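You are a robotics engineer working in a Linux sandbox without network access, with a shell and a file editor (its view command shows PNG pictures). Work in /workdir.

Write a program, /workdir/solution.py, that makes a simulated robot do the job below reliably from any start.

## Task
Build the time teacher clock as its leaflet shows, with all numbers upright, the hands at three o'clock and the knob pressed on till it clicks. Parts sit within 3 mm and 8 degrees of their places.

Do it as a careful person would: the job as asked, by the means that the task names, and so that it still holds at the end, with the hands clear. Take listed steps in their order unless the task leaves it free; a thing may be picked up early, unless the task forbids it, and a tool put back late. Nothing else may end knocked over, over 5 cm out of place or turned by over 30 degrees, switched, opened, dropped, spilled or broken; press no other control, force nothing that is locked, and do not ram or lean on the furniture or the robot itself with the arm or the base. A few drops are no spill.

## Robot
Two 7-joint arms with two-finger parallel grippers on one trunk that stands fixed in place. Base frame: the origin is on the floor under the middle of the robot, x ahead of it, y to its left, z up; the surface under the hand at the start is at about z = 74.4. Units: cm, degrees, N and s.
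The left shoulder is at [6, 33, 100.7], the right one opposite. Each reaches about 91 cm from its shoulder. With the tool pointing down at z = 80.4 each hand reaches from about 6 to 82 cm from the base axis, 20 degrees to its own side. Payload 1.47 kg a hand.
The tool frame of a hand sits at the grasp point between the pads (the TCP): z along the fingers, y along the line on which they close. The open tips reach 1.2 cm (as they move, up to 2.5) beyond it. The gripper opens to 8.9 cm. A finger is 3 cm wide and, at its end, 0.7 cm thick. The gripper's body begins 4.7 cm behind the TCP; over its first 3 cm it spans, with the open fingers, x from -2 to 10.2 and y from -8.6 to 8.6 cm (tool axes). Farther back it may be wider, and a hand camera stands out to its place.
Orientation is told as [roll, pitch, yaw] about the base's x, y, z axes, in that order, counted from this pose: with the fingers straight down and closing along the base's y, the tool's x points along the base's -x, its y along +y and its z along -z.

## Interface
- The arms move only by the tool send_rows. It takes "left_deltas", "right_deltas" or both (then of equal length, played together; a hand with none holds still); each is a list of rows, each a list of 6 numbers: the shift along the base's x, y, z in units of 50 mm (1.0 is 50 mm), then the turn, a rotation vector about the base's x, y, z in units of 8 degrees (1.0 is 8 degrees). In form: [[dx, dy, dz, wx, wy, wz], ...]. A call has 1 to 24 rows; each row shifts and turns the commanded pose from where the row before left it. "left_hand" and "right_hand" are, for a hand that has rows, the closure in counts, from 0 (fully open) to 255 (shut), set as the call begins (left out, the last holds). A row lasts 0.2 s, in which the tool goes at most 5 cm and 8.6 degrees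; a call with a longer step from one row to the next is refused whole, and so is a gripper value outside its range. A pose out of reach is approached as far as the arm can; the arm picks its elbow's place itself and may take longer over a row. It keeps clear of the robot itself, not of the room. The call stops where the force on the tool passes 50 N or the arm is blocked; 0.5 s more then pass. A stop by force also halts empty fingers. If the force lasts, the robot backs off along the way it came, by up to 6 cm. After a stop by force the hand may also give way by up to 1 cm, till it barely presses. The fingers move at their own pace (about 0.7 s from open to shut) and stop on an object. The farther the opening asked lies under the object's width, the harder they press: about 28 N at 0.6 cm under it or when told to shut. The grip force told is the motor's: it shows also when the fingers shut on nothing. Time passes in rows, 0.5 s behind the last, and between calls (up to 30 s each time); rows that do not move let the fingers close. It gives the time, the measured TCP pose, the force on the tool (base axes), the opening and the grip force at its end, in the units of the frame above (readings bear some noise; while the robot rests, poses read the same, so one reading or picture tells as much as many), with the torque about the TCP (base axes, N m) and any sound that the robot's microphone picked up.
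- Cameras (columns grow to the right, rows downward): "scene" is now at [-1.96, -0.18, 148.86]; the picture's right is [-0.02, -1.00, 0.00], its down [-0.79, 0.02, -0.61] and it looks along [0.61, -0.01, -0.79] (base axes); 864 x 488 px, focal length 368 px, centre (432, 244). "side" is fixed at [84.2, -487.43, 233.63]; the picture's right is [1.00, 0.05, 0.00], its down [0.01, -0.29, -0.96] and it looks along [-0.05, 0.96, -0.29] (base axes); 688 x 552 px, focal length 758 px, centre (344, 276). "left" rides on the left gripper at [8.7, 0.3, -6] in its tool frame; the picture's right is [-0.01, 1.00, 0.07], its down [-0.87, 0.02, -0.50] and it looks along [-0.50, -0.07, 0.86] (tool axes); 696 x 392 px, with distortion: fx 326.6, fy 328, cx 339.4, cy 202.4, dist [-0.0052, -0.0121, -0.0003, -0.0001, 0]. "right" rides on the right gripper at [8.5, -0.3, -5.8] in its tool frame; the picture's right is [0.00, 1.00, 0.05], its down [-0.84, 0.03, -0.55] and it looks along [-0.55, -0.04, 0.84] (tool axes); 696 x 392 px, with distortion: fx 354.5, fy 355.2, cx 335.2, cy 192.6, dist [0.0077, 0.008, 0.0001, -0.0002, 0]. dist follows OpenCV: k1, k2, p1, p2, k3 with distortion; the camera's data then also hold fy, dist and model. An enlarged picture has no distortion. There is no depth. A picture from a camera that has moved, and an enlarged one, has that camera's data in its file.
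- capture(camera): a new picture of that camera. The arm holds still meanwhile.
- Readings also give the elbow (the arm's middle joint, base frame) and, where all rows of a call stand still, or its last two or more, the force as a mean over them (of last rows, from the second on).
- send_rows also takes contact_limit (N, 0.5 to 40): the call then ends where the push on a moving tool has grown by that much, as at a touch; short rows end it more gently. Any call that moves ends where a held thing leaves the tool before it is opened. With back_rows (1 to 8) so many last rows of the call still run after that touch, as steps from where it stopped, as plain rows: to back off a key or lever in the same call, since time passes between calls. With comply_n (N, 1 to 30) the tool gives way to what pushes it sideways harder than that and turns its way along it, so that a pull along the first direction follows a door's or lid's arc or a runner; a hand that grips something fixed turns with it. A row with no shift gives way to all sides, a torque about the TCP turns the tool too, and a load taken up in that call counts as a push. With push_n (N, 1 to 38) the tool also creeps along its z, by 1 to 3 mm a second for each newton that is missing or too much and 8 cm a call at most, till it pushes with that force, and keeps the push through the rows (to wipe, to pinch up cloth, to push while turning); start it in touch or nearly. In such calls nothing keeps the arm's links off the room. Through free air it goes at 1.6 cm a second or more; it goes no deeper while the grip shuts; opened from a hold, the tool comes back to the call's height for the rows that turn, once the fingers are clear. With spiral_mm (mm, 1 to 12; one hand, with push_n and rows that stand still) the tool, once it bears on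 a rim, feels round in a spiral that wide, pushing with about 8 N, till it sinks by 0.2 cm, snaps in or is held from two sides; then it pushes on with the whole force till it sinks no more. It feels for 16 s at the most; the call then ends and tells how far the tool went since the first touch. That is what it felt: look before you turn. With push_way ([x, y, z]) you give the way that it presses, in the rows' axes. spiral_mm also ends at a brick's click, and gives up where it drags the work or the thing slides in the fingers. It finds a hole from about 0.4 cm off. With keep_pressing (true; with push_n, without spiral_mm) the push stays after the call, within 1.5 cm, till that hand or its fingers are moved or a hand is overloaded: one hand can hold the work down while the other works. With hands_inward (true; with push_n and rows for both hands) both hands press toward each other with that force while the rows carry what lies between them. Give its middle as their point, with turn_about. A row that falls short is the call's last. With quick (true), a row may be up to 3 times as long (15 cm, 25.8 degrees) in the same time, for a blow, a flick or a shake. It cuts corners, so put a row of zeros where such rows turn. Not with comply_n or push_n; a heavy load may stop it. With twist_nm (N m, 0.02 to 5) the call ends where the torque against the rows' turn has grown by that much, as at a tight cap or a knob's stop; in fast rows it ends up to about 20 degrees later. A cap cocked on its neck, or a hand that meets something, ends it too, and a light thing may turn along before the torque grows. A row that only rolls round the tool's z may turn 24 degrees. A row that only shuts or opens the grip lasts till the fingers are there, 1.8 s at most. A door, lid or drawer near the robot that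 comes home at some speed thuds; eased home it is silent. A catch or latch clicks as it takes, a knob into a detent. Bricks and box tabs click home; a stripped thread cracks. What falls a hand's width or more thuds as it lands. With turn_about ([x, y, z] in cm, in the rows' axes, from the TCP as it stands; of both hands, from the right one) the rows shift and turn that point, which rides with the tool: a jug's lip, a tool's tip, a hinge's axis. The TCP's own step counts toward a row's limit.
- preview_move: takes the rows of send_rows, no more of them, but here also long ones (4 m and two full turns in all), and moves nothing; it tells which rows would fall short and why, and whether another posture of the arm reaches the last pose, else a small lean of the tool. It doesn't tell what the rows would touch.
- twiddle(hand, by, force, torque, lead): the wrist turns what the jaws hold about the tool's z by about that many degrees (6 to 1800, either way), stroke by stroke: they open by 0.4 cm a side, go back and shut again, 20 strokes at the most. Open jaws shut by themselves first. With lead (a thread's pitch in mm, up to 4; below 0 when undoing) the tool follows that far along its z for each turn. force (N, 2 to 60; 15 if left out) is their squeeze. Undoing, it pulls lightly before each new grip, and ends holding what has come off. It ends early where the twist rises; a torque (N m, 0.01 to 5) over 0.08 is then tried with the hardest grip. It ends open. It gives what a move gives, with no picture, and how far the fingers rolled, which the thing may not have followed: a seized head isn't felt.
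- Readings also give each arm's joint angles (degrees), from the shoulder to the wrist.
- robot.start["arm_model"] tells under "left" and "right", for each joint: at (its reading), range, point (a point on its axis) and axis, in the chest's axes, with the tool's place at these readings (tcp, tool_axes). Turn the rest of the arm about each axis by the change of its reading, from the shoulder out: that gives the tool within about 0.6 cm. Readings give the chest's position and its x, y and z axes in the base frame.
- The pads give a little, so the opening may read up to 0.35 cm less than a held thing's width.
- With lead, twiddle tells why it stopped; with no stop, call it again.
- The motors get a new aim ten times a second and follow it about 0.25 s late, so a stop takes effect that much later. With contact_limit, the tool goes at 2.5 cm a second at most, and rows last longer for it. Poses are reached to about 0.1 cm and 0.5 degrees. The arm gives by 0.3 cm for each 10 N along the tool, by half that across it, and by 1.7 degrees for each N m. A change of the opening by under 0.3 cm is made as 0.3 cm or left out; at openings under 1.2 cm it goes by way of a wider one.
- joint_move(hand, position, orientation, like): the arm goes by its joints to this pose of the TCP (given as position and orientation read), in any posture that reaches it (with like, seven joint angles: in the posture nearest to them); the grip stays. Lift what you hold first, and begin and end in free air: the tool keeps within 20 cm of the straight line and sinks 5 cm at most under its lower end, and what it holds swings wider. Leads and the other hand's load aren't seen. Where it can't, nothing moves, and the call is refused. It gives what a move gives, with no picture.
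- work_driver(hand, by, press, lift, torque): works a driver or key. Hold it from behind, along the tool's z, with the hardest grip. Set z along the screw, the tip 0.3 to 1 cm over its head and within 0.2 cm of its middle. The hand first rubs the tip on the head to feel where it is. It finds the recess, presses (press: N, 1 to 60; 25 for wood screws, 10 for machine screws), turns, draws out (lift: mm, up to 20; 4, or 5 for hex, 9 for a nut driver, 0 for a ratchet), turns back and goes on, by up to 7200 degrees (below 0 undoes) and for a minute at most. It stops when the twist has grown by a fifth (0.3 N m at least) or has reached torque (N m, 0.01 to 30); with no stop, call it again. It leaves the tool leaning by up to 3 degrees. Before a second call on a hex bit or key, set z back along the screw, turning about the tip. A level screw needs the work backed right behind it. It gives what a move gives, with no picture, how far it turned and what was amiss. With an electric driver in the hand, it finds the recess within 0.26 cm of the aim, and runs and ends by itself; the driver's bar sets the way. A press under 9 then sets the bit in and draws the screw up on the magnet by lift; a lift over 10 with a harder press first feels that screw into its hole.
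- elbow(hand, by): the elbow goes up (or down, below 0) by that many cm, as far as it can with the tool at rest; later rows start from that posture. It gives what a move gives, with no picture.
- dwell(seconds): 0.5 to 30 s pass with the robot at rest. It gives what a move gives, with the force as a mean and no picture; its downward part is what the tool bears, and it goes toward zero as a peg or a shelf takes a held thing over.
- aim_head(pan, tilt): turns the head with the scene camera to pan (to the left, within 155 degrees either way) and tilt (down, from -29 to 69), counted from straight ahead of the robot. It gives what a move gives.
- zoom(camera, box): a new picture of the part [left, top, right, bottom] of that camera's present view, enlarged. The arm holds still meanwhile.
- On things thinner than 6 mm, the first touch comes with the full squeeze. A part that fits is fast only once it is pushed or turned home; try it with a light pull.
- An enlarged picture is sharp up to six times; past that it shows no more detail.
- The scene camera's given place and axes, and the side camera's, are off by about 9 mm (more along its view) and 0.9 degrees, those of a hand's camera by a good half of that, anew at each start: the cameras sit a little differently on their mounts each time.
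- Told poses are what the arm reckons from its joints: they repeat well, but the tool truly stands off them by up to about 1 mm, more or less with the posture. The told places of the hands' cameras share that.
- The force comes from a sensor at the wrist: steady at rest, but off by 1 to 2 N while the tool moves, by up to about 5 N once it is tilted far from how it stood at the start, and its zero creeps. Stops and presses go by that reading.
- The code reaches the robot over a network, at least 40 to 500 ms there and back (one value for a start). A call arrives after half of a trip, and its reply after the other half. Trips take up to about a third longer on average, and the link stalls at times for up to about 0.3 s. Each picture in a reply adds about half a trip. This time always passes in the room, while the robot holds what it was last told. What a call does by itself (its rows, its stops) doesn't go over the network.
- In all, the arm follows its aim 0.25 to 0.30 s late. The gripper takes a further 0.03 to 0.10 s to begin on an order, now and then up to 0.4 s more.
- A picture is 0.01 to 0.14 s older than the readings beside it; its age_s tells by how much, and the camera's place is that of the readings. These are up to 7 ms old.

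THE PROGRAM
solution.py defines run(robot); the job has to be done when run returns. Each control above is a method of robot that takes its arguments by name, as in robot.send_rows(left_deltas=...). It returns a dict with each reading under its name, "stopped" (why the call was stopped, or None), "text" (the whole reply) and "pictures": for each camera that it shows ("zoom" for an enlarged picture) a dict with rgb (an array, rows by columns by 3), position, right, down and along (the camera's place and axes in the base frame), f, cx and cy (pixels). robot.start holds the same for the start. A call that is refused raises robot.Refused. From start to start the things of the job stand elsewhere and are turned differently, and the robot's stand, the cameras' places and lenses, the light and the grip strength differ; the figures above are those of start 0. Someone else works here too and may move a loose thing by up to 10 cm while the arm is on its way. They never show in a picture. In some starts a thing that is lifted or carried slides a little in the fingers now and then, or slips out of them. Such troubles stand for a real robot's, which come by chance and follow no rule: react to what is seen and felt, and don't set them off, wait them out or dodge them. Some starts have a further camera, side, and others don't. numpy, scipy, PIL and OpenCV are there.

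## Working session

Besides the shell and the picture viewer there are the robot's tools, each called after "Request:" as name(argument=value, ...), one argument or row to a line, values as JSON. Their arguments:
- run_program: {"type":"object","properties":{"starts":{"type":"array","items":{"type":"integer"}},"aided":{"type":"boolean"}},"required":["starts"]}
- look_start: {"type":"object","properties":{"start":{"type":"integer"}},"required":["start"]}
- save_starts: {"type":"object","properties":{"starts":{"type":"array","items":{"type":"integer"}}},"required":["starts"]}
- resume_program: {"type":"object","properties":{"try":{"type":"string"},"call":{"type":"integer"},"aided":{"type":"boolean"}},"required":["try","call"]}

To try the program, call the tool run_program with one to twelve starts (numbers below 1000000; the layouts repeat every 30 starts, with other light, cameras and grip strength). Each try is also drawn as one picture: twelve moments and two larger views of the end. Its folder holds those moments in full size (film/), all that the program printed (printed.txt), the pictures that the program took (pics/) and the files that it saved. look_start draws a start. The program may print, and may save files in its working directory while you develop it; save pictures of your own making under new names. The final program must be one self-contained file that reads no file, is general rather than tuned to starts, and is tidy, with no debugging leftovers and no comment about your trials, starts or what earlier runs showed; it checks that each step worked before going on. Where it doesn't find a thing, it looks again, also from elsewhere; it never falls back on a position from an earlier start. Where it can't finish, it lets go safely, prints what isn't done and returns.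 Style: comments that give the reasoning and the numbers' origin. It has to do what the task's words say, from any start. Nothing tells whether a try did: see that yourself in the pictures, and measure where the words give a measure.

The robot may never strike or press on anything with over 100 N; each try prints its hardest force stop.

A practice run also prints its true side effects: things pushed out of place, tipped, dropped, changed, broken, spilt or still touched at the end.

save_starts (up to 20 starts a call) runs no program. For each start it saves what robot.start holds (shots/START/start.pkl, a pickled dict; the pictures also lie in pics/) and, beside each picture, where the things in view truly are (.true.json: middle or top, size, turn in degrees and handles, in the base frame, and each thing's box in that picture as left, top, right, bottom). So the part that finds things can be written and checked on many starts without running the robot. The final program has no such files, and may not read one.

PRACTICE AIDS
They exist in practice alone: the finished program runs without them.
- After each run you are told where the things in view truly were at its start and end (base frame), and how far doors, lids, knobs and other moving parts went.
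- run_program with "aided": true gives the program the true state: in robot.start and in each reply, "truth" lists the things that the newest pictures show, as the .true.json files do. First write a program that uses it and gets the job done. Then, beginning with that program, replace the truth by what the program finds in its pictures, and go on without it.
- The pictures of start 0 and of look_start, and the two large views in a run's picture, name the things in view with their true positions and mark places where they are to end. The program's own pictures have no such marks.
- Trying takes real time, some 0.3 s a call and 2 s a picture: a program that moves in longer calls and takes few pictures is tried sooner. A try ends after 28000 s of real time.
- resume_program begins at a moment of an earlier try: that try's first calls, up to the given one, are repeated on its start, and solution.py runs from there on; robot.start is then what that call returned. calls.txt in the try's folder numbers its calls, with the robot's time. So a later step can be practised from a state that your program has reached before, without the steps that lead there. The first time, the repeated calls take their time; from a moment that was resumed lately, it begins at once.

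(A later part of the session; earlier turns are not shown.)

Request:
run_program(
  starts=[1,3,4,5,7,9,10,11,12,13],
)

```text
start 1: the program ran to its end; ended at 567 s after 348 calls; force stops 0; side effects: none; picture: runs/018_start1/film.png
truly, at the start (base frame, cm): wooden clock face middle [59.4, 7.9, 76.8], turned -100.0 degrees; number one block middle [60.3, 26.7, 75.3], turned -143.0 degrees; number two block middle [59.2, -17.5, 75.3], turned -140.0 degrees; number three block middle [49.8, -27.4, 75.3], turned -160.0 degrees; number four block middle [35.0, -14.0, 75.3], turned -69.0 degrees; number five block middle [67.2, -27.2, 75.3], turned 173.0 degrees; number six block middle [32.5, 11.1, 75.3], turned -85.0 degrees; number seven block middle [65.1, 35.0, 75.3], turned 143.0 degrees; number eight block middle [82.3, -20.4, 75.3], turned -135.0 degrees; number nine block middle [60.0, 40.2, 75.3], turned -25.0 degrees; number ten block middle [51.5, 21.3, 75.3], turned 27.0 degrees; number eleven block middle [48.5, 52.2, 75.3], turned -136.0 degrees; number twelve block middle [55.7, 30.8, 75.3], turned 55.0 degrees; short clock hand middle [47.3, 27.2, 74.7], turned -115.0 degrees; long clock hand middle [57.4, -11.4, 74.7], turned -62.0 degrees; centre knob middle [67.9, -8.1, 75.2], turned -151.0 degrees
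truly, at the end (base frame, cm): wooden clock face middle [59.4, 7.9, 76.8], turned -100.0 degrees; number one block middle [67.1, 1.5, 76.5], turned -101.0 degrees; number two block middle [62.8, -1.3, 76.5], turned -100.0 degrees; number three block middle [57.9, -1.8, 76.5], turned -100.0 degrees; number four block middle [53.1, 0.3, 76.5], turned -101.0 degrees; number five block middle [50.2, 4.6, 76.5], turned -100.0 degrees; number six block middle [49.8, 9.6, 76.5], turned -100.0 degrees; number seven block middle [51.9, 14.2, 76.5], turned -100.0 degrees; number eight block middle [56.1, 17.1, 76.5], turned -100.0 degrees; number nine block middle [61.2, 17.6, 76.5], turned -101.0 degrees; number ten block middle [65.8, 15.4, 76.5], turned -101.0 degrees; number eleven block middle [68.7, 11.1, 76.5], turned -101.0 degrees; number twelve block middle [68.9, 6.2, 76.5], turned -100.0 degrees; short clock hand middle [59.1, 6.1, 76.7], turned 170.0 degrees; long clock hand middle [62.1, 7.4, 77.7], turned -100.0 degrees; centre knob middle [59.4, 7.9, 79.2], turned 51.0 degrees
The clock is built: all parts are seen in their places and the knob has clicked.
cpu 19 calls 348

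start 3: the program ran to its end; ended at 1290 s after 792 calls; force stops 0; side effects: none; picture: runs/018_start3/film.png
truly, at the start (base frame, cm): wooden clock face middle [68.0, 3.2, 76.0], turned -110.0 degrees; number one block middle [73.5, 27.6, 74.5], turned -68.0 degrees; number two block middle [67.1, 42.0, 74.5], turned -86.0 degrees; number three block middle [55.9, -25.1, 74.5], turned 145.0 degrees; number four block middle [70.0, 35.8, 74.5], turned -127.0 degrees; number five block middle [57.5, 31.5, 74.5], turned -127.0 degrees; number six block middle [73.4, -37.2, 74.5], turned 65.0 degrees; number seven block middle [57.6, -13.7, 74.5], turned 161.0 degrees; number eight block middle [46.4, 18.0, 74.5], turned -60.0 degrees; number nine block middle [45.4, -3.8, 74.5], turned -177.0 degrees; number ten block middle [36.4, 21.6, 74.5], turned 77.0 degrees; number eleven block middle [75.0, -24.8, 74.5], turned -168.0 degrees; number twelve block middle [72.6, -13.1, 74.5], turned 70.0 degrees; short clock hand middle [60.6, -33.5, 73.9], turned -157.0 degrees; long clock hand middle [50.2, 35.3, 73.9], turned 20.0 degrees; centre knob middle [80.9, 34.8, 74.4], turned -69.0 degrees
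truly, at the end (base frame, cm): wooden clock face middle [68.1, 3.2, 76.0], turned -110.0 degrees; number one block middle [74.6, -4.4, 75.7], turned -110.0 degrees; number two block middle [69.8, -6.5, 75.7], turned -110.0 degrees; number three block middle [64.8, -6.0, 75.7], turned -111.0 degrees; number four block middle [60.5, -3.0, 75.7], turned -111.0 degrees; number five block middle [58.5, 1.6, 75.7], turned -110.0 degrees; number six block middle [58.9, 6.6, 75.7], turned -111.0 degrees; number seven block middle [61.8, 10.8, 75.7], turned -110.0 degrees; number eight block middle [66.4, 12.8, 75.7], turned -110.0 degrees; number nine block middle [71.6, 12.4, 75.7], turned -111.0 degrees; number ten block middle [75.7, 9.4, 75.7], turned -110.0 degrees; number eleven block middle [77.8, 4.9, 75.7], turned -110.0 degrees; number twelve block middle [77.0, -0.1, 75.7], turned -110.0 degrees; short clock hand middle [67.5, 1.6, 75.9], turned 160.0 degrees; long clock hand middle [70.7, 2.2, 76.9], turned -110.0 degrees; centre knob middle [68.1, 3.2, 78.5], turned -147.0 degrees
The clock is built: all parts are seen in their places and the knob has clicked.
cpu 84 calls 792

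start 4: the program ran to its end; ended at 622 s after 384 calls; force stops 0; side effects: none; picture: runs/018_start4/film.png
truly, at the start (base frame, cm): wooden clock face middle [63.8, -1.4, 76.6], turned -79.0 degrees; number one block middle [51.0, 37.0, 75.1], turned 105.0 degrees; number two block middle [44.9, -2.5, 75.1], turned -62.0 degrees; number three block middle [64.0, 23.1, 75.1], turned 31.0 degrees; number four block middle [62.0, -26.2, 75.1], turned -56.0 degrees; number five block middle [69.3, 38.2, 75.1], turned 155.0 degrees; number six block middle [43.3, -26.2, 75.1], turned -61.0 degrees; number seven block middle [70.8, 29.9, 75.1], turned -100.0 degrees; number eight block middle [47.1, -40.9, 75.1], turned 121.0 degrees; number nine block middle [38.1, 18.3, 75.1], turned -80.0 degrees; number ten block middle [42.8, 8.8, 75.1], turned 143.0 degrees; number eleven block middle [69.3, -26.7, 75.1], turned -119.0 degrees; number twelve block middle [72.9, 20.6, 75.1], turned -34.0 degrees; short clock hand middle [34.4, -3.1, 74.5], turned -117.0 degrees; long clock hand middle [63.8, 42.1, 74.5], turned -176.0 degrees; centre knob middle [42.7, 33.0, 74.9], turned -89.0 degrees
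truly, at the end (base frame, cm): wooden clock face middle [63.8, -1.4, 76.6], turned -79.0 degrees; number one block middle [73.3, -4.5, 76.3], turned -79.0 degrees; number two block middle [70.3, -8.7, 76.3], turned -79.0 degrees; number three block middle [65.9, -11.0, 76.3], turned -79.0 degrees; number four block middle [60.7, -10.7, 76.3], turned -79.0 degrees; number five block middle [56.5, -7.9, 76.3], turned -79.0 degrees; number six block middle [54.1, -3.4, 76.3], turned -79.0 degrees; number seven block middle [54.6, 1.8, 76.3], turned -78.0 degrees; number eight block middle [57.3, 6.0, 76.3], turned -79.0 degrees; number nine block middle [61.9, 8.3, 76.3], turned -79.0 degrees; number ten block middle [67.0, 7.8, 76.3], turned -79.0 degrees; number eleven block middle [71.1, 5.0, 76.3], turned -79.0 degrees; number twelve block middle [73.2, 0.4, 76.3], turned -79.0 degrees; short clock hand middle [64.1, -3.1, 76.5], turned -168.0 degrees; long clock hand middle [66.5, -0.9, 77.4], turned -79.0 degrees; centre knob middle [63.8, -1.4, 79.0], turned 127.0 degrees
The clock is built: all parts are seen in their places and the knob has clicked.
cpu 25 calls 384

start 5: the program ran to its end; ended at 548 s after 355 calls; force stops 0; side effects: none; picture: runs/018_start5/film.png
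truly, at the start (base frame, cm): wooden clock face middle [65.2, 10.5, 76.1], turned -94.0 degrees; number one block middle [37.9, -17.8, 74.6], turned 42.0 degrees; number two block middle [68.7, 53.5, 74.6], turned 106.0 degrees; number three block middle [41.1, 18.2, 74.6], turned -87.0 degrees; number four block middle [64.6, 27.0, 74.6], turned -174.0 degrees; number five block middle [42.2, -2.6, 74.6], turned 19.0 degrees; number six block middle [40.1, 22.9, 74.6], turned -61.0 degrees; number seven block middle [47.8, -8.4, 74.6], turned 151.0 degrees; number eight block middle [75.6, 26.5, 74.6], turned 55.0 degrees; number nine block middle [73.5, -14.5, 74.6], turned 62.0 degrees; number ten block middle [70.0, -7.0, 74.6], turned -48.0 degrees; number eleven block middle [55.3, -7.7, 74.6], turned -70.0 degrees; number twelve block middle [45.1, 4.1, 74.6], turned -163.0 degrees; short clock hand middle [65.4, -33.6, 74.0], turned -112.0 degrees; long clock hand middle [66.3, 44.7, 74.0], turned -138.0 degrees; centre knob middle [76.5, 36.0, 74.4], turned -127.0 degrees
truly, at the end (base frame, cm): wooden clock face middle [65.2, 10.5, 76.1], turned -94.0 degrees; number one block middle [73.6, 4.9, 75.8], turned -94.0 degrees; number two block middle [69.5, 1.6, 75.8], turned -94.0 degrees; number three block middle [64.7, 0.7, 75.8], turned -94.0 degrees; number four block middle [59.7, 2.3, 75.8], turned -94.0 degrees; number five block middle [56.3, 6.2, 75.8], turned -94.0 degrees; number six block middle [55.4, 11.1, 75.8], turned -94.0 degrees; number seven block middle [57.1, 15.9, 75.8], turned -94.0 degrees; number eight block middle [60.9, 19.3, 75.8], turned -94.0 degrees; number nine block middle [66.0, 20.3, 75.8], turned -93.0 degrees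; number ten block middle [70.8, 18.6, 75.8], turned -95.0 degrees; number eleven block middle [74.0, 14.8, 75.8], turned -94.0 degrees; number twelve block middle [74.8, 9.7, 75.8], turned -94.0 degrees; short clock hand middle [65.1, 8.7, 76.0], turned 176.0 degrees; long clock hand middle [68.0, 10.3, 76.9], turned -94.0 degrees; centre knob middle [65.2, 10.5, 78.5], turned 147.0 degrees
The clock is built: all parts are seen in their places and the knob has clicked.
cpu 19 calls 355

start 7: the program ran to its end; ended at 664 s after 356 calls; force stops 0; side effects: none; picture: runs/018_start7/film.png
truly, at the start (base frame, cm): wooden clock face middle [62.0, 0.8, 77.1], turned 172.0 degrees; number one block middle [53.5, -27.3, 75.6], turned -3.0 degrees; number two block middle [76.1, 23.9, 75.6], turned -88.0 degrees; number three block middle [74.9, 39.9, 75.6], turned -124.0 degrees; number four block middle [67.4, 32.7, 75.6], turned 40.0 degrees; number five block middle [39.6, 23.5, 75.6], turned -66.0 degrees; number six block middle [47.3, 32.5, 75.6], turned -160.0 degrees; number seven block middle [60.2, 19.1, 75.6], turned -22.0 degrees; number eight block middle [59.0, -29.0, 75.6], turned 51.0 degrees; number nine block middle [51.5, 23.0, 75.6], turned 80.0 degrees; number ten block middle [68.0, -23.0, 75.6], turned -54.0 degrees; number eleven block middle [40.0, -4.7, 75.6], turned -46.0 degrees; number twelve block middle [42.4, -13.1, 75.6], turned 68.0 degrees; short clock hand middle [40.6, 31.7, 75.0], turned 101.0 degrees; long clock hand middle [50.6, -48.3, 75.0], turned 146.0 degrees; centre knob middle [48.8, -26.8, 75.4], turned 136.0 degrees
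truly, at the end (base frame, cm): wooden clock face middle [62.0, 0.8, 77.1], turned 172.0 degrees; number one block middle [56.0, -7.1, 76.8], turned 171.0 degrees; number two block middle [52.9, -2.8, 76.8], turned 173.0 degrees; number three block middle [52.3, 2.1, 76.8], turned 172.0 degrees; number four block middle [54.3, 6.9, 76.8], turned 173.0 degrees; number five block middle [58.4, 9.8, 76.8], turned 172.0 degrees; number six block middle [63.5, 10.5, 76.8], turned 172.0 degrees; number seven block middle [68.1, 8.6, 76.8], turned 172.0 degrees; number eight block middle [71.2, 4.5, 76.8], turned 172.0 degrees; number nine block middle [71.8, -0.5, 76.8], turned 172.0 degrees; number ten block middle [69.7, -5.3, 76.8], turned 171.0 degrees; number eleven block middle [65.7, -8.2, 76.8], turned 172.0 degrees; number twelve block middle [60.7, -8.6, 76.8], turned 172.0 degrees; short clock hand middle [60.3, 1.1, 77.0], turned 81.0 degrees; long clock hand middle [61.7, -1.9, 78.0], turned 173.0 degrees; centre knob middle [62.0, 0.8, 79.5], turned -133.0 degrees
The clock is built: all parts are seen in their places and the knob has clicked.
cpu 20 calls 356

start 9: the program ran to its end; ended at 565 s after 373 calls; force stops 0; side effects: none; picture: runs/018_start9/film.png
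truly, at the start (base frame, cm): wooden clock face middle [63.1, -12.8, 77.0], turned -82.0 degrees; number one block middle [44.7, -17.6, 75.5], turned 128.0 degrees; number two block middle [74.8, 5.5, 75.5], turned 144.0 degrees; number three block middle [53.2, -31.0, 75.5], turned 76.0 degrees; number four block middle [46.9, -9.4, 75.5], turned 6.0 degrees; number five block middle [63.9, 16.5, 75.5], turned -153.0 degrees; number six block middle [40.0, -32.7, 75.5], turned -44.0 degrees; number seven block middle [60.5, -38.1, 75.5], turned -167.0 degrees; number eight block middle [65.6, 3.4, 75.5], turned 163.0 degrees; number nine block middle [76.3, 10.1, 75.5], turned 98.0 degrees; number ten block middle [68.6, -28.8, 75.5], turned 71.0 degrees; number eleven block middle [64.2, 11.4, 75.5], turned 158.0 degrees; number twelve block middle [68.1, -38.9, 75.5], turned 8.0 degrees; short clock hand middle [42.2, -41.4, 74.9], turned -115.0 degrees; long clock hand middle [63.0, 27.7, 74.9], turned -124.0 degrees; centre knob middle [57.6, 3.5, 75.4], turned -140.0 degrees
truly, at the end (base frame, cm): wooden clock face middle [63.1, -12.8, 77.0], turned -82.0 degrees; number one block middle [72.5, -16.5, 76.7], turned -83.0 degrees; number two block middle [69.1, -20.5, 76.7], turned -82.0 degrees; number three block middle [64.7, -22.5, 76.7], turned -83.0 degrees; number four block middle [59.4, -22.0, 76.7], turned -82.0 degrees; number five block middle [55.4, -18.9, 76.7], turned -82.0 degrees; number six block middle [53.4, -14.1, 76.7], turned -82.0 degrees; number seven block middle [54.1, -9.1, 76.7], turned -82.0 degrees; number eight block middle [57.2, -5.1, 76.7], turned -82.0 degrees; number nine block middle [61.7, -3.1, 76.7], turned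 -82.0 degrees; number ten block middle [66.9, -3.8, 76.7], turned -83.0 degrees; number eleven block middle [70.8, -6.7, 76.7], turned -82.0 degrees; number twelve block middle [72.7, -11.6, 76.7], turned -82.0 degrees; short clock hand middle [63.4, -14.5, 76.9], turned -173.0 degrees; long clock hand middle [65.8, -12.4, 77.9], turned -82.0 degrees; centre knob middle [63.1, -12.8, 79.5], turned 93.0 degrees
The clock is built: all parts are seen in their places and the knob has clicked.
cpu 20 calls 373

start 10: the program ran to its end; ended at 614 s after 429 calls; force stops 0; side effects: none; picture: runs/018_start10/film.png
truly, at the start (base frame, cm): wooden clock face middle [61.1, 3.6, 76.5], turned -89.0 degrees; number one block middle [46.0, 16.9, 75.0], turned 129.0 degrees; number two block middle [58.6, -22.6, 75.0], turned 169.0 degrees; number three block middle [44.1, 30.7, 75.0], turned 25.0 degrees; number four block middle [67.2, -27.0, 75.0], turned 17.0 degrees; number five block middle [55.1, 31.0, 75.0], turned 55.0 degrees; number six block middle [69.9, 18.6, 75.0], turned -155.0 degrees; number seven block middle [56.7, 42.3, 75.0], turned -72.0 degrees; number eight block middle [51.5, -15.4, 75.0], turned 144.0 degrees; number nine block middle [55.0, -31.3, 75.0], turned -46.0 degrees; number ten block middle [64.8, 31.0, 75.0], turned -155.0 degrees; number eleven block middle [80.7, 23.0, 75.0], turned 127.0 degrees; number twelve block middle [73.0, 32.6, 75.0], turned 8.0 degrees; short clock hand middle [58.1, -38.3, 74.4], turned 106.0 degrees; long clock hand middle [51.8, 49.1, 74.4], turned 1.0 degrees; centre knob middle [72.5, -20.3, 74.9], turned -136.0 degrees
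truly, at the end (base frame, cm): wooden clock face middle [61.1, 3.6, 76.5], turned -89.0 degrees; number one block middle [70.0, -1.1, 76.2], turned -89.0 degrees; number two block middle [66.2, -4.9, 76.2], turned -89.0 degrees; number three block middle [61.5, -6.2, 76.2], turned -88.0 degrees; number four block middle [56.3, -5.0, 76.2], turned -90.0 degrees; number five block middle [52.8, -1.4, 76.2], turned -89.0 degrees; number six block middle [51.4, 3.5, 76.2], turned -89.0 degrees; number seven block middle [52.7, 8.4, 76.2], turned -90.0 degrees; number eight block middle [56.2, 12.0, 76.2], turned -89.0 degrees; number nine block middle [61.1, 13.4, 76.2], turned -89.0 degrees; number ten block middle [66.1, 12.1, 76.2], turned -90.0 degrees; number eleven block middle [69.6, 8.6, 76.2], turned -89.0 degrees; number twelve block middle [70.8, 3.7, 76.2], turned -90.0 degrees; short clock hand middle [61.1, 1.9, 76.4], turned 180.0 degrees; long clock hand middle [63.9, 3.6, 77.4], turned -90.0 degrees; centre knob middle [61.1, 3.6, 78.9], turned 144.0 degrees
The clock is built: all parts are seen in their places and the knob has clicked.
cpu 45 calls 429

start 11: the program ran to its end; ended at 731 s after 527 calls; force stops 0; side effects: none; picture: runs/018_start11/film.png
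truly, at the start (base frame, cm): wooden clock face middle [66.1, -8.0, 77.5], turned -98.0 degrees; number one block middle [76.8, -31.1, 76.0], turned -127.0 degrees; number two block middle [79.4, -44.2, 76.0], turned 5.0 degrees; number three block middle [46.7, 19.8, 76.0], turned -105.0 degrees; number four block middle [48.2, -37.2, 76.0], turned 49.0 degrees; number five block middle [42.8, 7.6, 76.0], turned -25.0 degrees; number six block middle [70.0, 31.2, 76.0], turned -60.0 degrees; number seven block middle [44.8, -6.9, 76.0], turned 162.0 degrees; number eight block middle [76.5, 29.6, 76.0], turned 116.0 degrees; number nine block middle [51.0, 12.8, 76.0], turned -172.0 degrees; number ten block middle [81.1, -35.6, 76.0], turned -94.0 degrees; number eleven block middle [53.9, -29.4, 76.0], turned 64.0 degrees; number twelve block middle [61.1, 14.2, 76.0], turned 177.0 degrees; short clock hand middle [54.2, 22.7, 75.4], turned 118.0 degrees; long clock hand middle [68.0, -25.3, 75.4], turned 61.0 degrees; centre knob middle [63.2, 17.9, 75.8], turned -24.0 degrees
truly, at the end (base frame, cm): wooden clock face middle [66.1, -8.0, 77.5], turned -98.0 degrees; number one block middle [74.0, -14.2, 77.2], turned -99.0 degrees; number two block middle [69.7, -17.2, 77.2], turned -98.0 degrees; number three block middle [64.8, -17.7, 77.2], turned -99.0 degrees; number four block middle [60.0, -15.7, 77.2], turned -99.0 degrees; number five block middle [57.0, -11.5, 77.2], turned -98.0 degrees; number six block middle [56.4, -6.5, 77.2], turned -99.0 degrees; number seven block middle [58.4, -1.9, 77.2], turned -98.0 degrees; number eight block middle [62.5, 1.2, 77.2], turned -99.0 degrees; number nine block middle [67.6, 1.6, 77.2], turned -99.0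 degrees; number ten block middle [72.2, -0.3, 77.2], turned -98.0 degrees; number eleven block middle [75.3, -4.5, 77.2], turned -99.0 degrees; number twelve block middle [75.6, -9.5, 77.2], turned -98.0 degrees; short clock hand middle [65.9, -9.7, 77.4], turned 171.0 degrees; long clock hand middle [68.8, -8.4, 78.3], turned -98.0 degrees; centre knob middle [66.1, -8.0, 79.9], turned 68.0 degrees
The clock is built: all parts are seen in their places and the knob has clicked.
cpu 37 calls 527

start 12: the program ran to its end; ended at 622 s after 397 calls; force stops 0; side effects: none; picture: runs/018_start12/film.png
truly, at the start (base frame, cm): wooden clock face middle [60.9, -1.2, 75.9], turned -90.0 degrees; number one block middle [68.5, -27.9, 74.4], turned 38.0 degrees; number two block middle [44.5, -23.9, 74.4], turned 40.0 degrees; number three block middle [42.8, 1.9, 74.4], turned -39.0 degrees; number four block middle [43.9, -42.3, 74.4], turned 140.0 degrees; number five block middle [47.5, 21.2, 74.4], turned 28.0 degrees; number six block middle [41.2, -28.1, 74.4], turned 159.0 degrees; number seven block middle [62.8, -27.5, 74.4], turned -34.0 degrees; number eight block middle [61.1, 26.7, 74.4], turned -16.0 degrees; number nine block middle [38.2, 16.3, 74.4], turned 110.0 degrees; number ten block middle [62.7, 38.1, 74.4], turned -33.0 degrees; number eleven block middle [73.3, 33.9, 74.4], turned 176.0 degrees; number twelve block middle [58.1, -25.1, 74.4], turned 161.0 degrees; short clock hand middle [54.1, 22.2, 73.8], turned 146.0 degrees; long clock hand middle [58.7, -49.1, 73.8], turned 29.0 degrees; centre knob middle [75.1, 26.0, 74.2], turned -133.0 degrees
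truly, at the end (base frame, cm): wooden clock face middle [61.0, -1.2, 75.9], turned -91.0 degrees; number one block middle [69.7, -6.1, 75.6], turned -91.0 degrees; number two block middle [65.8, -9.7, 75.6], turned -91.0 degrees; number three block middle [61.0, -10.9, 75.6], turned -91.0 degrees; number four block middle [55.9, -9.6, 75.6], turned -92.0 degrees; number five block middle [52.5, -5.9, 75.6], turned -91.0 degrees; number six block middle [51.2, -1.0, 75.6], turned -91.0 degrees; number seven block middle [52.5, 3.8, 75.6], turned -91.0 degrees; number eight block middle [56.1, 7.4, 75.6], turned -90.0 degrees; number nine block middle [61.1, 8.6, 75.6], turned -90.0 degrees; number ten block middle [66.0, 7.3, 75.6], turned -91.0 degrees; number eleven block middle [69.5, 3.7, 75.6], turned -90.0 degrees; number twelve block middle [70.6, -1.3, 75.6], turned -90.0 degrees; short clock hand middle [60.9, -2.9, 75.8], turned 179.0 degrees; long clock hand middle [63.7, -1.1, 76.8], turned -89.0 degrees; centre knob middle [61.0, -1.2, 78.3], turned 107.0 degrees
The clock is built: all parts are seen in their places and the knob has clicked.
cpu 40 calls 397

start 13: the program ran to its end; ended at 588 s after 425 calls; force stops 0; side effects: none; picture: runs/018_start13/film.png
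truly, at the start (base frame, cm): wooden clock face middle [66.9, 10.8, 77.5], turned -89.0 degrees; number one block middle [58.7, 32.1, 76.0], turned -108.0 degrees; number two block middle [45.3, 18.3, 76.0], turned -100.0 degrees; number three block middle [75.4, -12.2, 76.0], turned -140.0 degrees; number four block middle [57.6, -8.4, 76.0], turned 159.0 degrees; number five block middle [85.9, -16.1, 76.0], turned -60.0 degrees; number six block middle [46.6, 28.4, 76.0], turned -47.0 degrees; number seven block middle [46.9, 1.4, 76.0], turned -122.0 degrees; number eight block middle [53.7, -16.8, 76.0], turned -72.0 degrees; number nine block middle [46.7, 42.2, 76.0], turned 155.0 degrees; number ten block middle [78.9, 44.1, 76.0], turned -28.0 degrees; number eleven block middle [64.5, -12.3, 76.0], turned -103.0 degrees; number twelve block middle [69.5, -19.3, 76.0], turned -21.0 degrees; short clock hand middle [51.0, -30.6, 75.4], turned -176.0 degrees; long clock hand middle [67.5, 49.7, 75.4], turned -93.0 degrees; centre knob middle [65.7, 33.5, 75.8], turned -144.0 degrees
truly, at the end (base frame, cm): wooden clock face middle [66.9, 10.8, 77.5], turned -89.0 degrees; number one block middle [75.8, 6.0, 77.2], turned -90.0 degrees; number two block middle [72.1, 2.4, 77.2], turned -89.0 degrees; number three block middle [67.3, 0.9, 77.2], turned -89.0 degrees; number four block middle [62.2, 2.3, 77.2], turned -89.0 degrees; number five block middle [58.6, 5.7, 77.2], turned -89.0 degrees; number six block middle [57.2, 10.7, 77.2], turned -89.0 degrees; number seven block middle [58.3, 15.6, 77.2], turned -89.0 degrees; number eight block middle [62.0, 19.2, 77.2], turned -89.0 degrees; number nine block middle [66.9, 20.6, 77.2], turned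 -89.0 degrees; number ten block middle [71.8, 19.4, 77.2], turned -89.0 degrees; number eleven block middle [75.4, 15.9, 77.2], turned -89.0 degrees; number twelve block middle [76.5, 11.0, 77.2], turned -89.0 degrees; short clock hand middle [67.0, 9.1, 77.4], turned -180.0 degrees; long clock hand middle [69.7, 10.8, 78.3], turned -89.0 degrees; centre knob middle [66.9, 10.8, 79.9], turned 122.0 degrees
The clock is built: all parts are seen in their places and the knob has clicked.
cpu 25 calls 425
```

```bash
cd /workdir && cp -r src src_v3 && ls && python3 dev/sum.py '018*'
```

```text
build.py
data
dev
ed.py
pics
runs
shots
solution.py
src
src_v1
src_v2
src_v3
start0
tr.sh
== 018_start1
#91 2: sunk [.05 .09 .57 .17 -.16 .15] .0
#92 2: rubbed [.07 .06 -.05 .21 .04 .05] [-2.5, -1.7, 3.4]
#125 4: jaws .51 [-.13 .01 -.18 -. -1.01 -.01]
#128 4: sunk [.04 .05 .43 .06 -.21 -.14] .3
#129 4: rubbed [.08 .08 -.13 -.06 -.29 -.04] [-1.3, 2.7, 4.1]
#200 8: jaws .57 [.03 -.02 -.38 .01 -.41 -.02]
#219 9: jaws .81 [-.2 .01 -.16 -.01 -.18 -.01]
#221 9: sunk [.03 .06 .48 -.33 -.13 -.13] .0
#222 9: rubbed [-.02 .07 .4 -.22 -.05 -.13] [-4.2, .8, 5.4]
#237 10: jaws .67 [-.12 -.01 -.36 . 1.3 -.01]
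#258 11: sunk [-.01 -.08 .44 .13 -.02 -.1] -.1
#259 11: rubbed [.05 -.11 -.03 .2 -.24 -.09] [-.3, .6, 4.3]
#288 short: touch -.4
#294 short: jaws .82 [-.16 -.01 -.33 -. .98 .42]
#308 long : touch -.4
#333 centr: jaws .51 [-.21 -. -.32 -. .02 -.]
#342 centr: knob [.06 .03 .04 .1 -. -.2]
#343 centr: press 12 [.07 .11 -.08 .4 -.3 -.2] [-4.2, -2.5, 11.4] snap
== 018_start3
#58 : survey 9 [73.2 27.6 73.5] 141 .18
#70 : examine 9 [44.8 17.5 75.5] .2 (([45.75, 18.98, 75.1]), 115, -151)
#82 : examine 9 [71.6 26.9 75.5] .25 (([72.2 , 27.14, 74.48]), 82, 30)
#95 : examine 9 [34. . 74.5] .8 (([45.4 , -3.87, 73.4]), 1, -178)
#124 2: jaws .85 [-.12 .03 -.26 -.01 -.28 .01]
#127 2: sunk [-.04 -.15 .35 .23 -.18 .03] .0
#128 2: rubbed [-.04 -.15 .33 .21 .05 .2] [-2.9, 1.8, 4.1]
#163 4: jaws .69 [-.17 -.02 -.2 . -.62 -.]
#198 6: jaws .89 [.02 -.01 -.5 . -.74 -.]
#234 8: jaws .75 [-.04 . -.45 -. -.53 .]
#253 9: sunk [-.02 -.01 .49 -.26 -.09 -.18] .1
#254 9: rubbed [.06 -. -.07 -.2 -.22 -.09] [-4.7, 1.4, 5.6]
#305 11: jaws .84 [-.18 -.02 -.35 .01 3.08 .01]
#308 11: sunk [.08 .17 .39 .22 -.31 .27] .7
#309 11: rubbed [.12 .17 .39 .39 -.13 .26] [-3.4, -1.0, 6.5]
#314 11: confirm 11 .77 [-.3 -.24 -1.31]
#328 11: confirm 11 .8 [.14 .35 -2.07]
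#328 11: examine 11 [77.7 4.9 75.8] .85 (([77.98, 5.28, 75.04]), 22, -112)
#328 11: plan right lean 45 cost .68 [70. -21.] ('RESCUE', '11', 9)
#336 11: grip 2.4 2.67 28.2
#356 11: face 8 [-.02 -. . .42]
#356 11: examine 11 [70. -21. 74.8] .9 (([70.09, -20.93, 73.46]), 0, 144)
#366 11: TROUBLE the right arm was stopped (right hand): the held thing left the tool; the commanded pose is now the measured one
#395 11: jaws .92 [-.15 -. -.36 . 2.85 .01]
#429 12: jaws .73 [-.52 .01 -.07 -. 12.68 .01]
#432 12: sunk [-.05 -.01 .63 -.08 -.18 .19] -.4
#433 12: rubbed [.01 .06 .64 -.02 -.61 .18] [-2.2, .5, 4.8]
#434 12: rubbed [-.18 -.02 .56 -.18 -.01 .19] [-8.9, -2.4, 6.2]
#439 12: jaws .78 [-.16 -.02 -.35 .01 1.1 .03]
#461 12: examine 12 [77.2 -.1 75.8] .9 (([77.69, .08, 75.39]), 35, -106)
#461 12: plan right lean 30 cost .33 [70. -18.] ('RESCUE', '12', 5)
#487 12: examine 12 [70. -18. 74.7] .96 (([70.05, -18.03, 73.45]), 0, -119)
#498 12: jaws .77 [-.53 -.01 -.4 .01 11.04 .02]
#501 12: sunk [-.02 .1 .34 -.14 .09 .15] -.4
#502 12: rubbed [. .14 .33 -.06 -.22 .19] [-4.2, -.4, 5.3]
#521 12: confirm 12 .59 [-.25 .03 1.03]
#521 12: examine 12 [77.2 -.1 75.8] .87 (([77.69, .01, 75.29]), 27, -108)
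#521 12: plan right lean 30 cost .33 [70. -18.] ('RESCUE', '12', 4)
#547 12: examine 12 [70. -18. 74.7] .95 (([70.02, -17.92, 73.47]), 1, -117)
#558 12: jaws .74 [-.6 -. -.39 .01 11.21 .02]
#561 12: sunk [-.03 .02 .31 -.41 -.11 .21] -.5
#579 12: confirm 12 .59 [-.26 -. .9]
#579 12: examine 12 [77.2 -.1 75.8] .85 (([77.65, -.01, 75.3]), 26, -108)
#579 12: plan left lean 30 cost .41 [73. 24.] ('RESCUE', '12', 4)
#606 12: examine 12 [73. 24. 74.7] .97 (([73.14, 23.99, 73.44]), 2, -129)
#622 12: TROUBLE the face is not where it was
#654 12: TROUBLE the face is not where it was
#686 12: TROUBLE the face is not where it was
#713 12: jaws .83 [-.3 .01 -.38 -.01 5.61 -.03]
#716 12: sunk [.14 .05 .43 -.34 -.2 -.33] .6
#717 12: rubbed [.22 .03 .42 -.2 -.32 -.01] [-.7, -.5, 4.5]
#736 short: jaws .78 [-.22 -. -.35 -. 2.23 .62]
#738 short: sunk [-.02 -.11 2.49 -.37 .23 -.05] -.5
#739 short: rubbed [-.04 -.11 1.79 .13 .15 -.04] [-4.0, -2.5, 5.9]
#740 short: rubbed [-.04 -.12 1.69 .13 .15 -.04] [-3.5, -2.0, 4.9]
#776 centr: jaws .72 [-.15 -. -.36 -. .04 .]
#785 centr: knob [-.01 .01 .1 -.05 -.09 -.1]
#787 centr: press 20 [.07 -.02 -.05 -.31 -.74 -.] [-4.7, 2.5, 17.5] snap
== 018_start4
#71 1: jaws .77 [.03 -.01 -.26 . -1.04 -.01]
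#93 2: sunk [-.03 .05 .49 .14 -.22 -.23] .1
#94 2: rubbed [-.02 .07 -.07 .14 -.22 -.13] [-4.0, -2.0, 6.0]
#104 3: look .74 [-.03 -.04 -1.14]
#145 5: grip 1.65 2.45 .0
#149 5: look .0 [-.05 .08 -3.16]
#149 5: TROUBLE the 5 is not where it was
#231 8: jaws .63 [-.18 -.01 -.15 . -.92 -.]
#234 8: sunk [-.05 . .47 -.15 .1 -.3] .2
#235 8: rubbed [-.05 -.04 .44 .16 .02 -.11] [-3.3, -3.2, 6.7]
#288 11: jaws .66 [-.23 -.01 -.27 .01 -.39 .]
#291 11: sunk [.01 .03 .48 -.08 .12 -.25] -.4
#292 11: rubbed [-.06 .07 .41 .02 .11 -.32] [-5.3, -1.5, 5.3]
#309 12: jaws .81 [-.07 . -.2 -. -.52 .]
#367 centr: jaws .61 [-.2 . -.33 -. .01 -.]
#376 centr: knob [.08 -.05 .09 -.1 .3 .]
#379 centr: press 28 [.11 -.08 -.05 -.7 -.7 -.] [-4.8, 3.1, 26.8] snap
#384 centr: confirm long hand .51 [-.13 -.06 .57]
== 018_start5
#85 2: jaws .88 [-.12 .04 -.3 -.01 -1.61 .04]
#138 5: jaws .83 [-.15 .03 -.26 -. -1.52 .05]
#141 5: sunk [.05 . .42 -.06 -.26 .04] .4
#142 5: rubbed [.09 .09 -.21 .03 -.2 .05] [.2, 2.7, 6.0]
#193 8: jaws .69 [-.2 .01 -.17 . -.64 .]
#243 10: jaws .85 [-.2 . -.32 . -.5 .03]
#278 12: jaws .8 [-.16 .01 -.23 -.01 -.47 .02]
#339 centr: jaws .55 [-.17 -.01 -.36 -. .01 -.]
#348 centr: knob [.07 -.06 .1 .1 .3 .3]
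#350 centr: press 20 [.22 -.13 -.04 . -.3 .3] [-4.9, 2.6, 19.0] snap
#355 centr: confirm long hand .54 [-.17 -.06 .88]
== 018_start7
#72 1: sunk [.05 .05 .52 .01 -.1 -.16] .2
#73 1: rubbed [.06 .06 -.01 -.12 -.05 -.15] [-3.0, -1.2, 5.7]
#91 2: jaws .9 [-.13 -.01 -.23 . -1.05 -.]
#109 3: jaws .75 [-.24 -.02 -.18 .01 -.12 -.]
#111 3: sunk [.04 -. .57 .15 -.05 .14] .1
#112 3: rubbed [-.04 -.07 .47 .01 .21 -.16] [-3.4, .1, 4.5]
#123 4: grip 1.57 2.41 .0
#127 4: look .96 [-1.12 -5.23 -1.16]
#140 4: sunk [. .04 .56 -.13 -.19 -.] .4
#141 4: rubbed [-.07 .01 .46 .12 .08 .1] [-3.5, 1.0, 5.3]
#156 5: jaws .75 [-.18 -.02 -.18 .01 -.34 -.]
#158 5: sunk [-.07 -.04 .45 -.17 . -.01] .1
#159 5: rubbed [-.11 .01 -.18 -.11 -.08 -.01] [-2.0, 1.6, 4.5]
#212 8: sunk [.01 .04 .5 -.02 .03 -.] .2
#213 8: rubbed [.02 -.01 -.04 -.04 -.11 -.03] [-.3, -.3, 1.7]
#341 centr: jaws .51 [-.22 . -.31 . .04 -.]
#350 centr: knob [.02 .06 .14 -.3 . -.1]
#351 centr: press 12 [.06 .05 .01 -.1 -.3 -.1] [-3.0, -1.0, 10.6] snap
== 018_start9
#102 2: jaws .79 [-.18 -.02 -.16 . -.62 -.02]
#104 2: sunk [.09 -.05 .44 .1 .12 .37] -.2
#105 2: rubbed [.08 -.05 .43 .13 -.08 .37] [-3.4, -1.6, 6.0]
#157 5: jaws .85 [-.02 .02 -.3 -.01 -.29 .]
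#214 8: sunk [.04 -.04 .5 -.06 .16 .08] .3
#215 8: rubbed [-. -.12 -.15 -.04 .02 .08] [-1.8, -.3, 4.1]
#230 9: jaws .86 [-.25 .01 -.16 -. -.27 .01]
#344 centr: jaws .51 [-.19 -.01 -.32 . .03 -.]
#353 centr: knob [.07 .05 .18 .1 . .]
#355 centr: press 20 [.05 .03 .05 .3 -.5 .] [-4.1, -1.6, 18.1] snap
#360 centr: confirm long hand .47 [-.19 -.08 1.03]
== 018_start10
#88 2: jaws .82 [-.18 -.03 -.15 .01 -.46 -.03]
#91 2: sunk [-.05 -.07 .36 .11 -.06 .17] -.1
#92 2: rubbed [-.12 -.06 -.26 .11 .04 .27] [-4.0, -.9, 2.3]
#162 6: TROUBLE the left arm was stopped (left hand): the held thing left the tool; the commanded pose is now the measured one
#190 6: examine 6 [56. 3.4 75.9] .93 (([53.76, 4.51, 75.91]), 1, -95)
#238 8: sunk [.02 -.06 .5 .02 .12 -.14] .3
#239 8: rubbed [.02 -.1 -.1 .02 .12 .26] [-3.0, 1.0, 4.1]
#253 9: TROUBLE the right arm was stopped (right hand): the held thing left the tool; the commanded pose is now the measured one
#269 9: survey 9 [70.9 -1.3 73.9] 61 .18
#281 9: confirm 9 .3 [-.02 .31 1.1]
#281 9: examine 9 [63.2 7.8 75.9] .9 (([62.98, 7.85, 75.92]), 1, -99)
#309 10: jaws .76 [-.16 .02 -.19 -. -1.67 .]
#312 10: sunk [-.03 .04 .46 -.21 .23 -.07] .0
#313 10: rubbed [. -.05 -.17 -.21 .33 -.17] [-2.5, -.5, .9]
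#333 11: sunk [.06 -.05 .55 -.05 -.09 .07] .1
#334 11: rubbed [.08 -.07 -.03 .14 .2 .05] [-2.9, 1.2, 4.9]
#354 12: sunk [.03 -.05 .47 .03 .16 .] .3
#355 12: rubbed [-. -.04 -.08 -.12 .03 .1] [-4.0, 1.6, 5.9]
#413 centr: jaws .56 [-.27 -. -.3 -. .04 .]
#422 centr: knob [.01 .01 .12 .3 -. -.1]
#424 centr: press 20 [.16 .1 -.04 .7 -.6 -.1] [-4.7, -3.1, 18.0] snap
#429 centr: confirm long hand .52 [-.17 -.1 -.03]
== 018_start11
#85 2: jaws .86 [-.11 .01 -.25 -. -1.57 .]
#96 3: look .71 [-.08 -.01 .35]
#139 5: sunk [-. .13 .59 -. . .08] -.6
#140 5: rubbed [-.01 .08 .55 -.03 -.14 -.02] [-2.9, -1.3, 5.2]
#141 5: rubbed [-. .06 -.03 -.05 .09 -.02] [-.5, -1.0, -.8]
#222 10: look .66 [.16 -.07 .99]
#249 11: jaws .87 [-.06 -.01 -.22 .01 -1.35 .02]
#277 12: TROUBLE the face is not where it was
#310 12: TROUBLE the face is not where it was
#343 12: TROUBLE the face is not where it was
#376 12: TROUBLE the face is not where it was
#409 12: TROUBLE the face is not where it was
#435 12: jaws .87 [-.19 .02 -.09 -. 4.37 -.01]
#438 12: sunk [-.02 .1 .46 -.09 .47 -.08] -.8
#439 12: rubbed [-.01 .04 -.04 -.14 .36 -.11] [-3.0, 1.7, 3.5]
#454 short: grip 1.6 2.4 .0
#458 short: look .87 [-3.88 6.3 10.92]
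#472 short: jaws .52 [.04 .02 -.02 -. .14 .92]
#511 centr: jaws .5 [-.17 -. -.35 -. .02 .]
#521 centr: knob [-.02 -.02 .13 -.01 -.22 .1]
#522 centr: press 12 [.02 -.03 -. .15 -.55 .1] [-4.7, -1.6, 10.0] snap
#527 centr: confirm long hand .5 [-.16 .04 .19]
== 018_start12
#122 4: jaws .57 [-.19 .02 -.15 -.01 -.2 -.]
#123 4: TROUBLE the right arm did not arrive (stopped in row 1 (right hand): the held thing left the tool; the commanded pose is now the measured one)
#163 5: jaws .82 [-.02 .02 -.46 -. .03 .02]
#165 5: sunk [.04 .09 .54 -.19 -.25 .1] -.2
#166 5: rubbed [.01 .02 -.05 -.26 -.17 .] [-1.4, -1.6, .2]
#220 8: sunk [-.02 -. .45 -.09 .09 -.06] .2
#221 8: rubbed [-.02 -.04 .42 -.3 -.12 -.05] [-2.5, -1.7, 4.2]
#234 9: TROUBLE the left arm was stopped (left hand): the held thing left the tool; the commanded pose is now the measured one
#271 10: look .67 [-.08 -.03 1.28]
#299 11: sunk [.05 -.01 .51 .08 -.08 .37] .4
#300 11: rubbed [.05 -.01 -.05 -.11 -.02 .27] [-4.0, 1.3, 5.1]
#370 centr: look .78 [-3.51 -5.67 -3.88]
#381 centr: jaws .49 [-.18 .01 -.33 . .02 .]
#390 centr: knob [.09 .01 .09 -.3 -.1 -.]
#392 centr: press 20 [.17 -.09 -.07 -.7 -.7 -.] [-4.4, 1.8, 18.0] snap
#397 centr: confirm long hand .54 [-.14 -.01 1.75]
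== 018_start13
#65 1: grip 2.08 2.94 .1
#69 1: look .86 [6.87 -2.82 -8.41]
#101 2: sunk [.04 -. .42 -.21 .23 -.08] -.5
#102 2: rubbed [.06 -.02 -.12 -.21 .13 .02] [-4.1, 1.2, 5.3]
#119 3: jaws .69 [-.2 .04 -.25 -.01 .87 .]
#121 3: sunk [.04 .01 .45 -.23 .15 -.06] -.1
#122 3: rubbed [.04 -.02 .43 .04 -.17 .03] [-3.9, -2.2, 4.9]
#175 6: jaws .8 [-.18 .02 -.12 -. -.98 .]
#237 10: look .71 [-.1 .05 1.31]
#262 11: jaws .85 [-.05 -.01 -.33 .01 -.85 .03]
#290 12: TROUBLE the face is not where it was
#322 12: TROUBLE the right arm was stopped (right hand): the held thing left the tool; the commanded pose is now the measured one
#352 12: sunk [.03 .02 .37 -.12 .03 -.27] -.4
#353 12: rubbed [.03 .02 .37 -.06 -.04 -.34] [-4.8, 2.3, 4.9]
#371 short: jaws .91 [.04 -.01 -.03 . .57 -5.62]
#409 centr: jaws .53 [-.28 . -.28 -. .02 -.]
#418 centr: knob [.06 -.01 .06 -. .1 .1]
#420 centr: press 20 [.19 -.05 -.09 -.3 -.7 .1] [-3.6, 1.4, 18.0] snap
#425 centr: confirm long hand .53 [-.19 -.09 .5]
```

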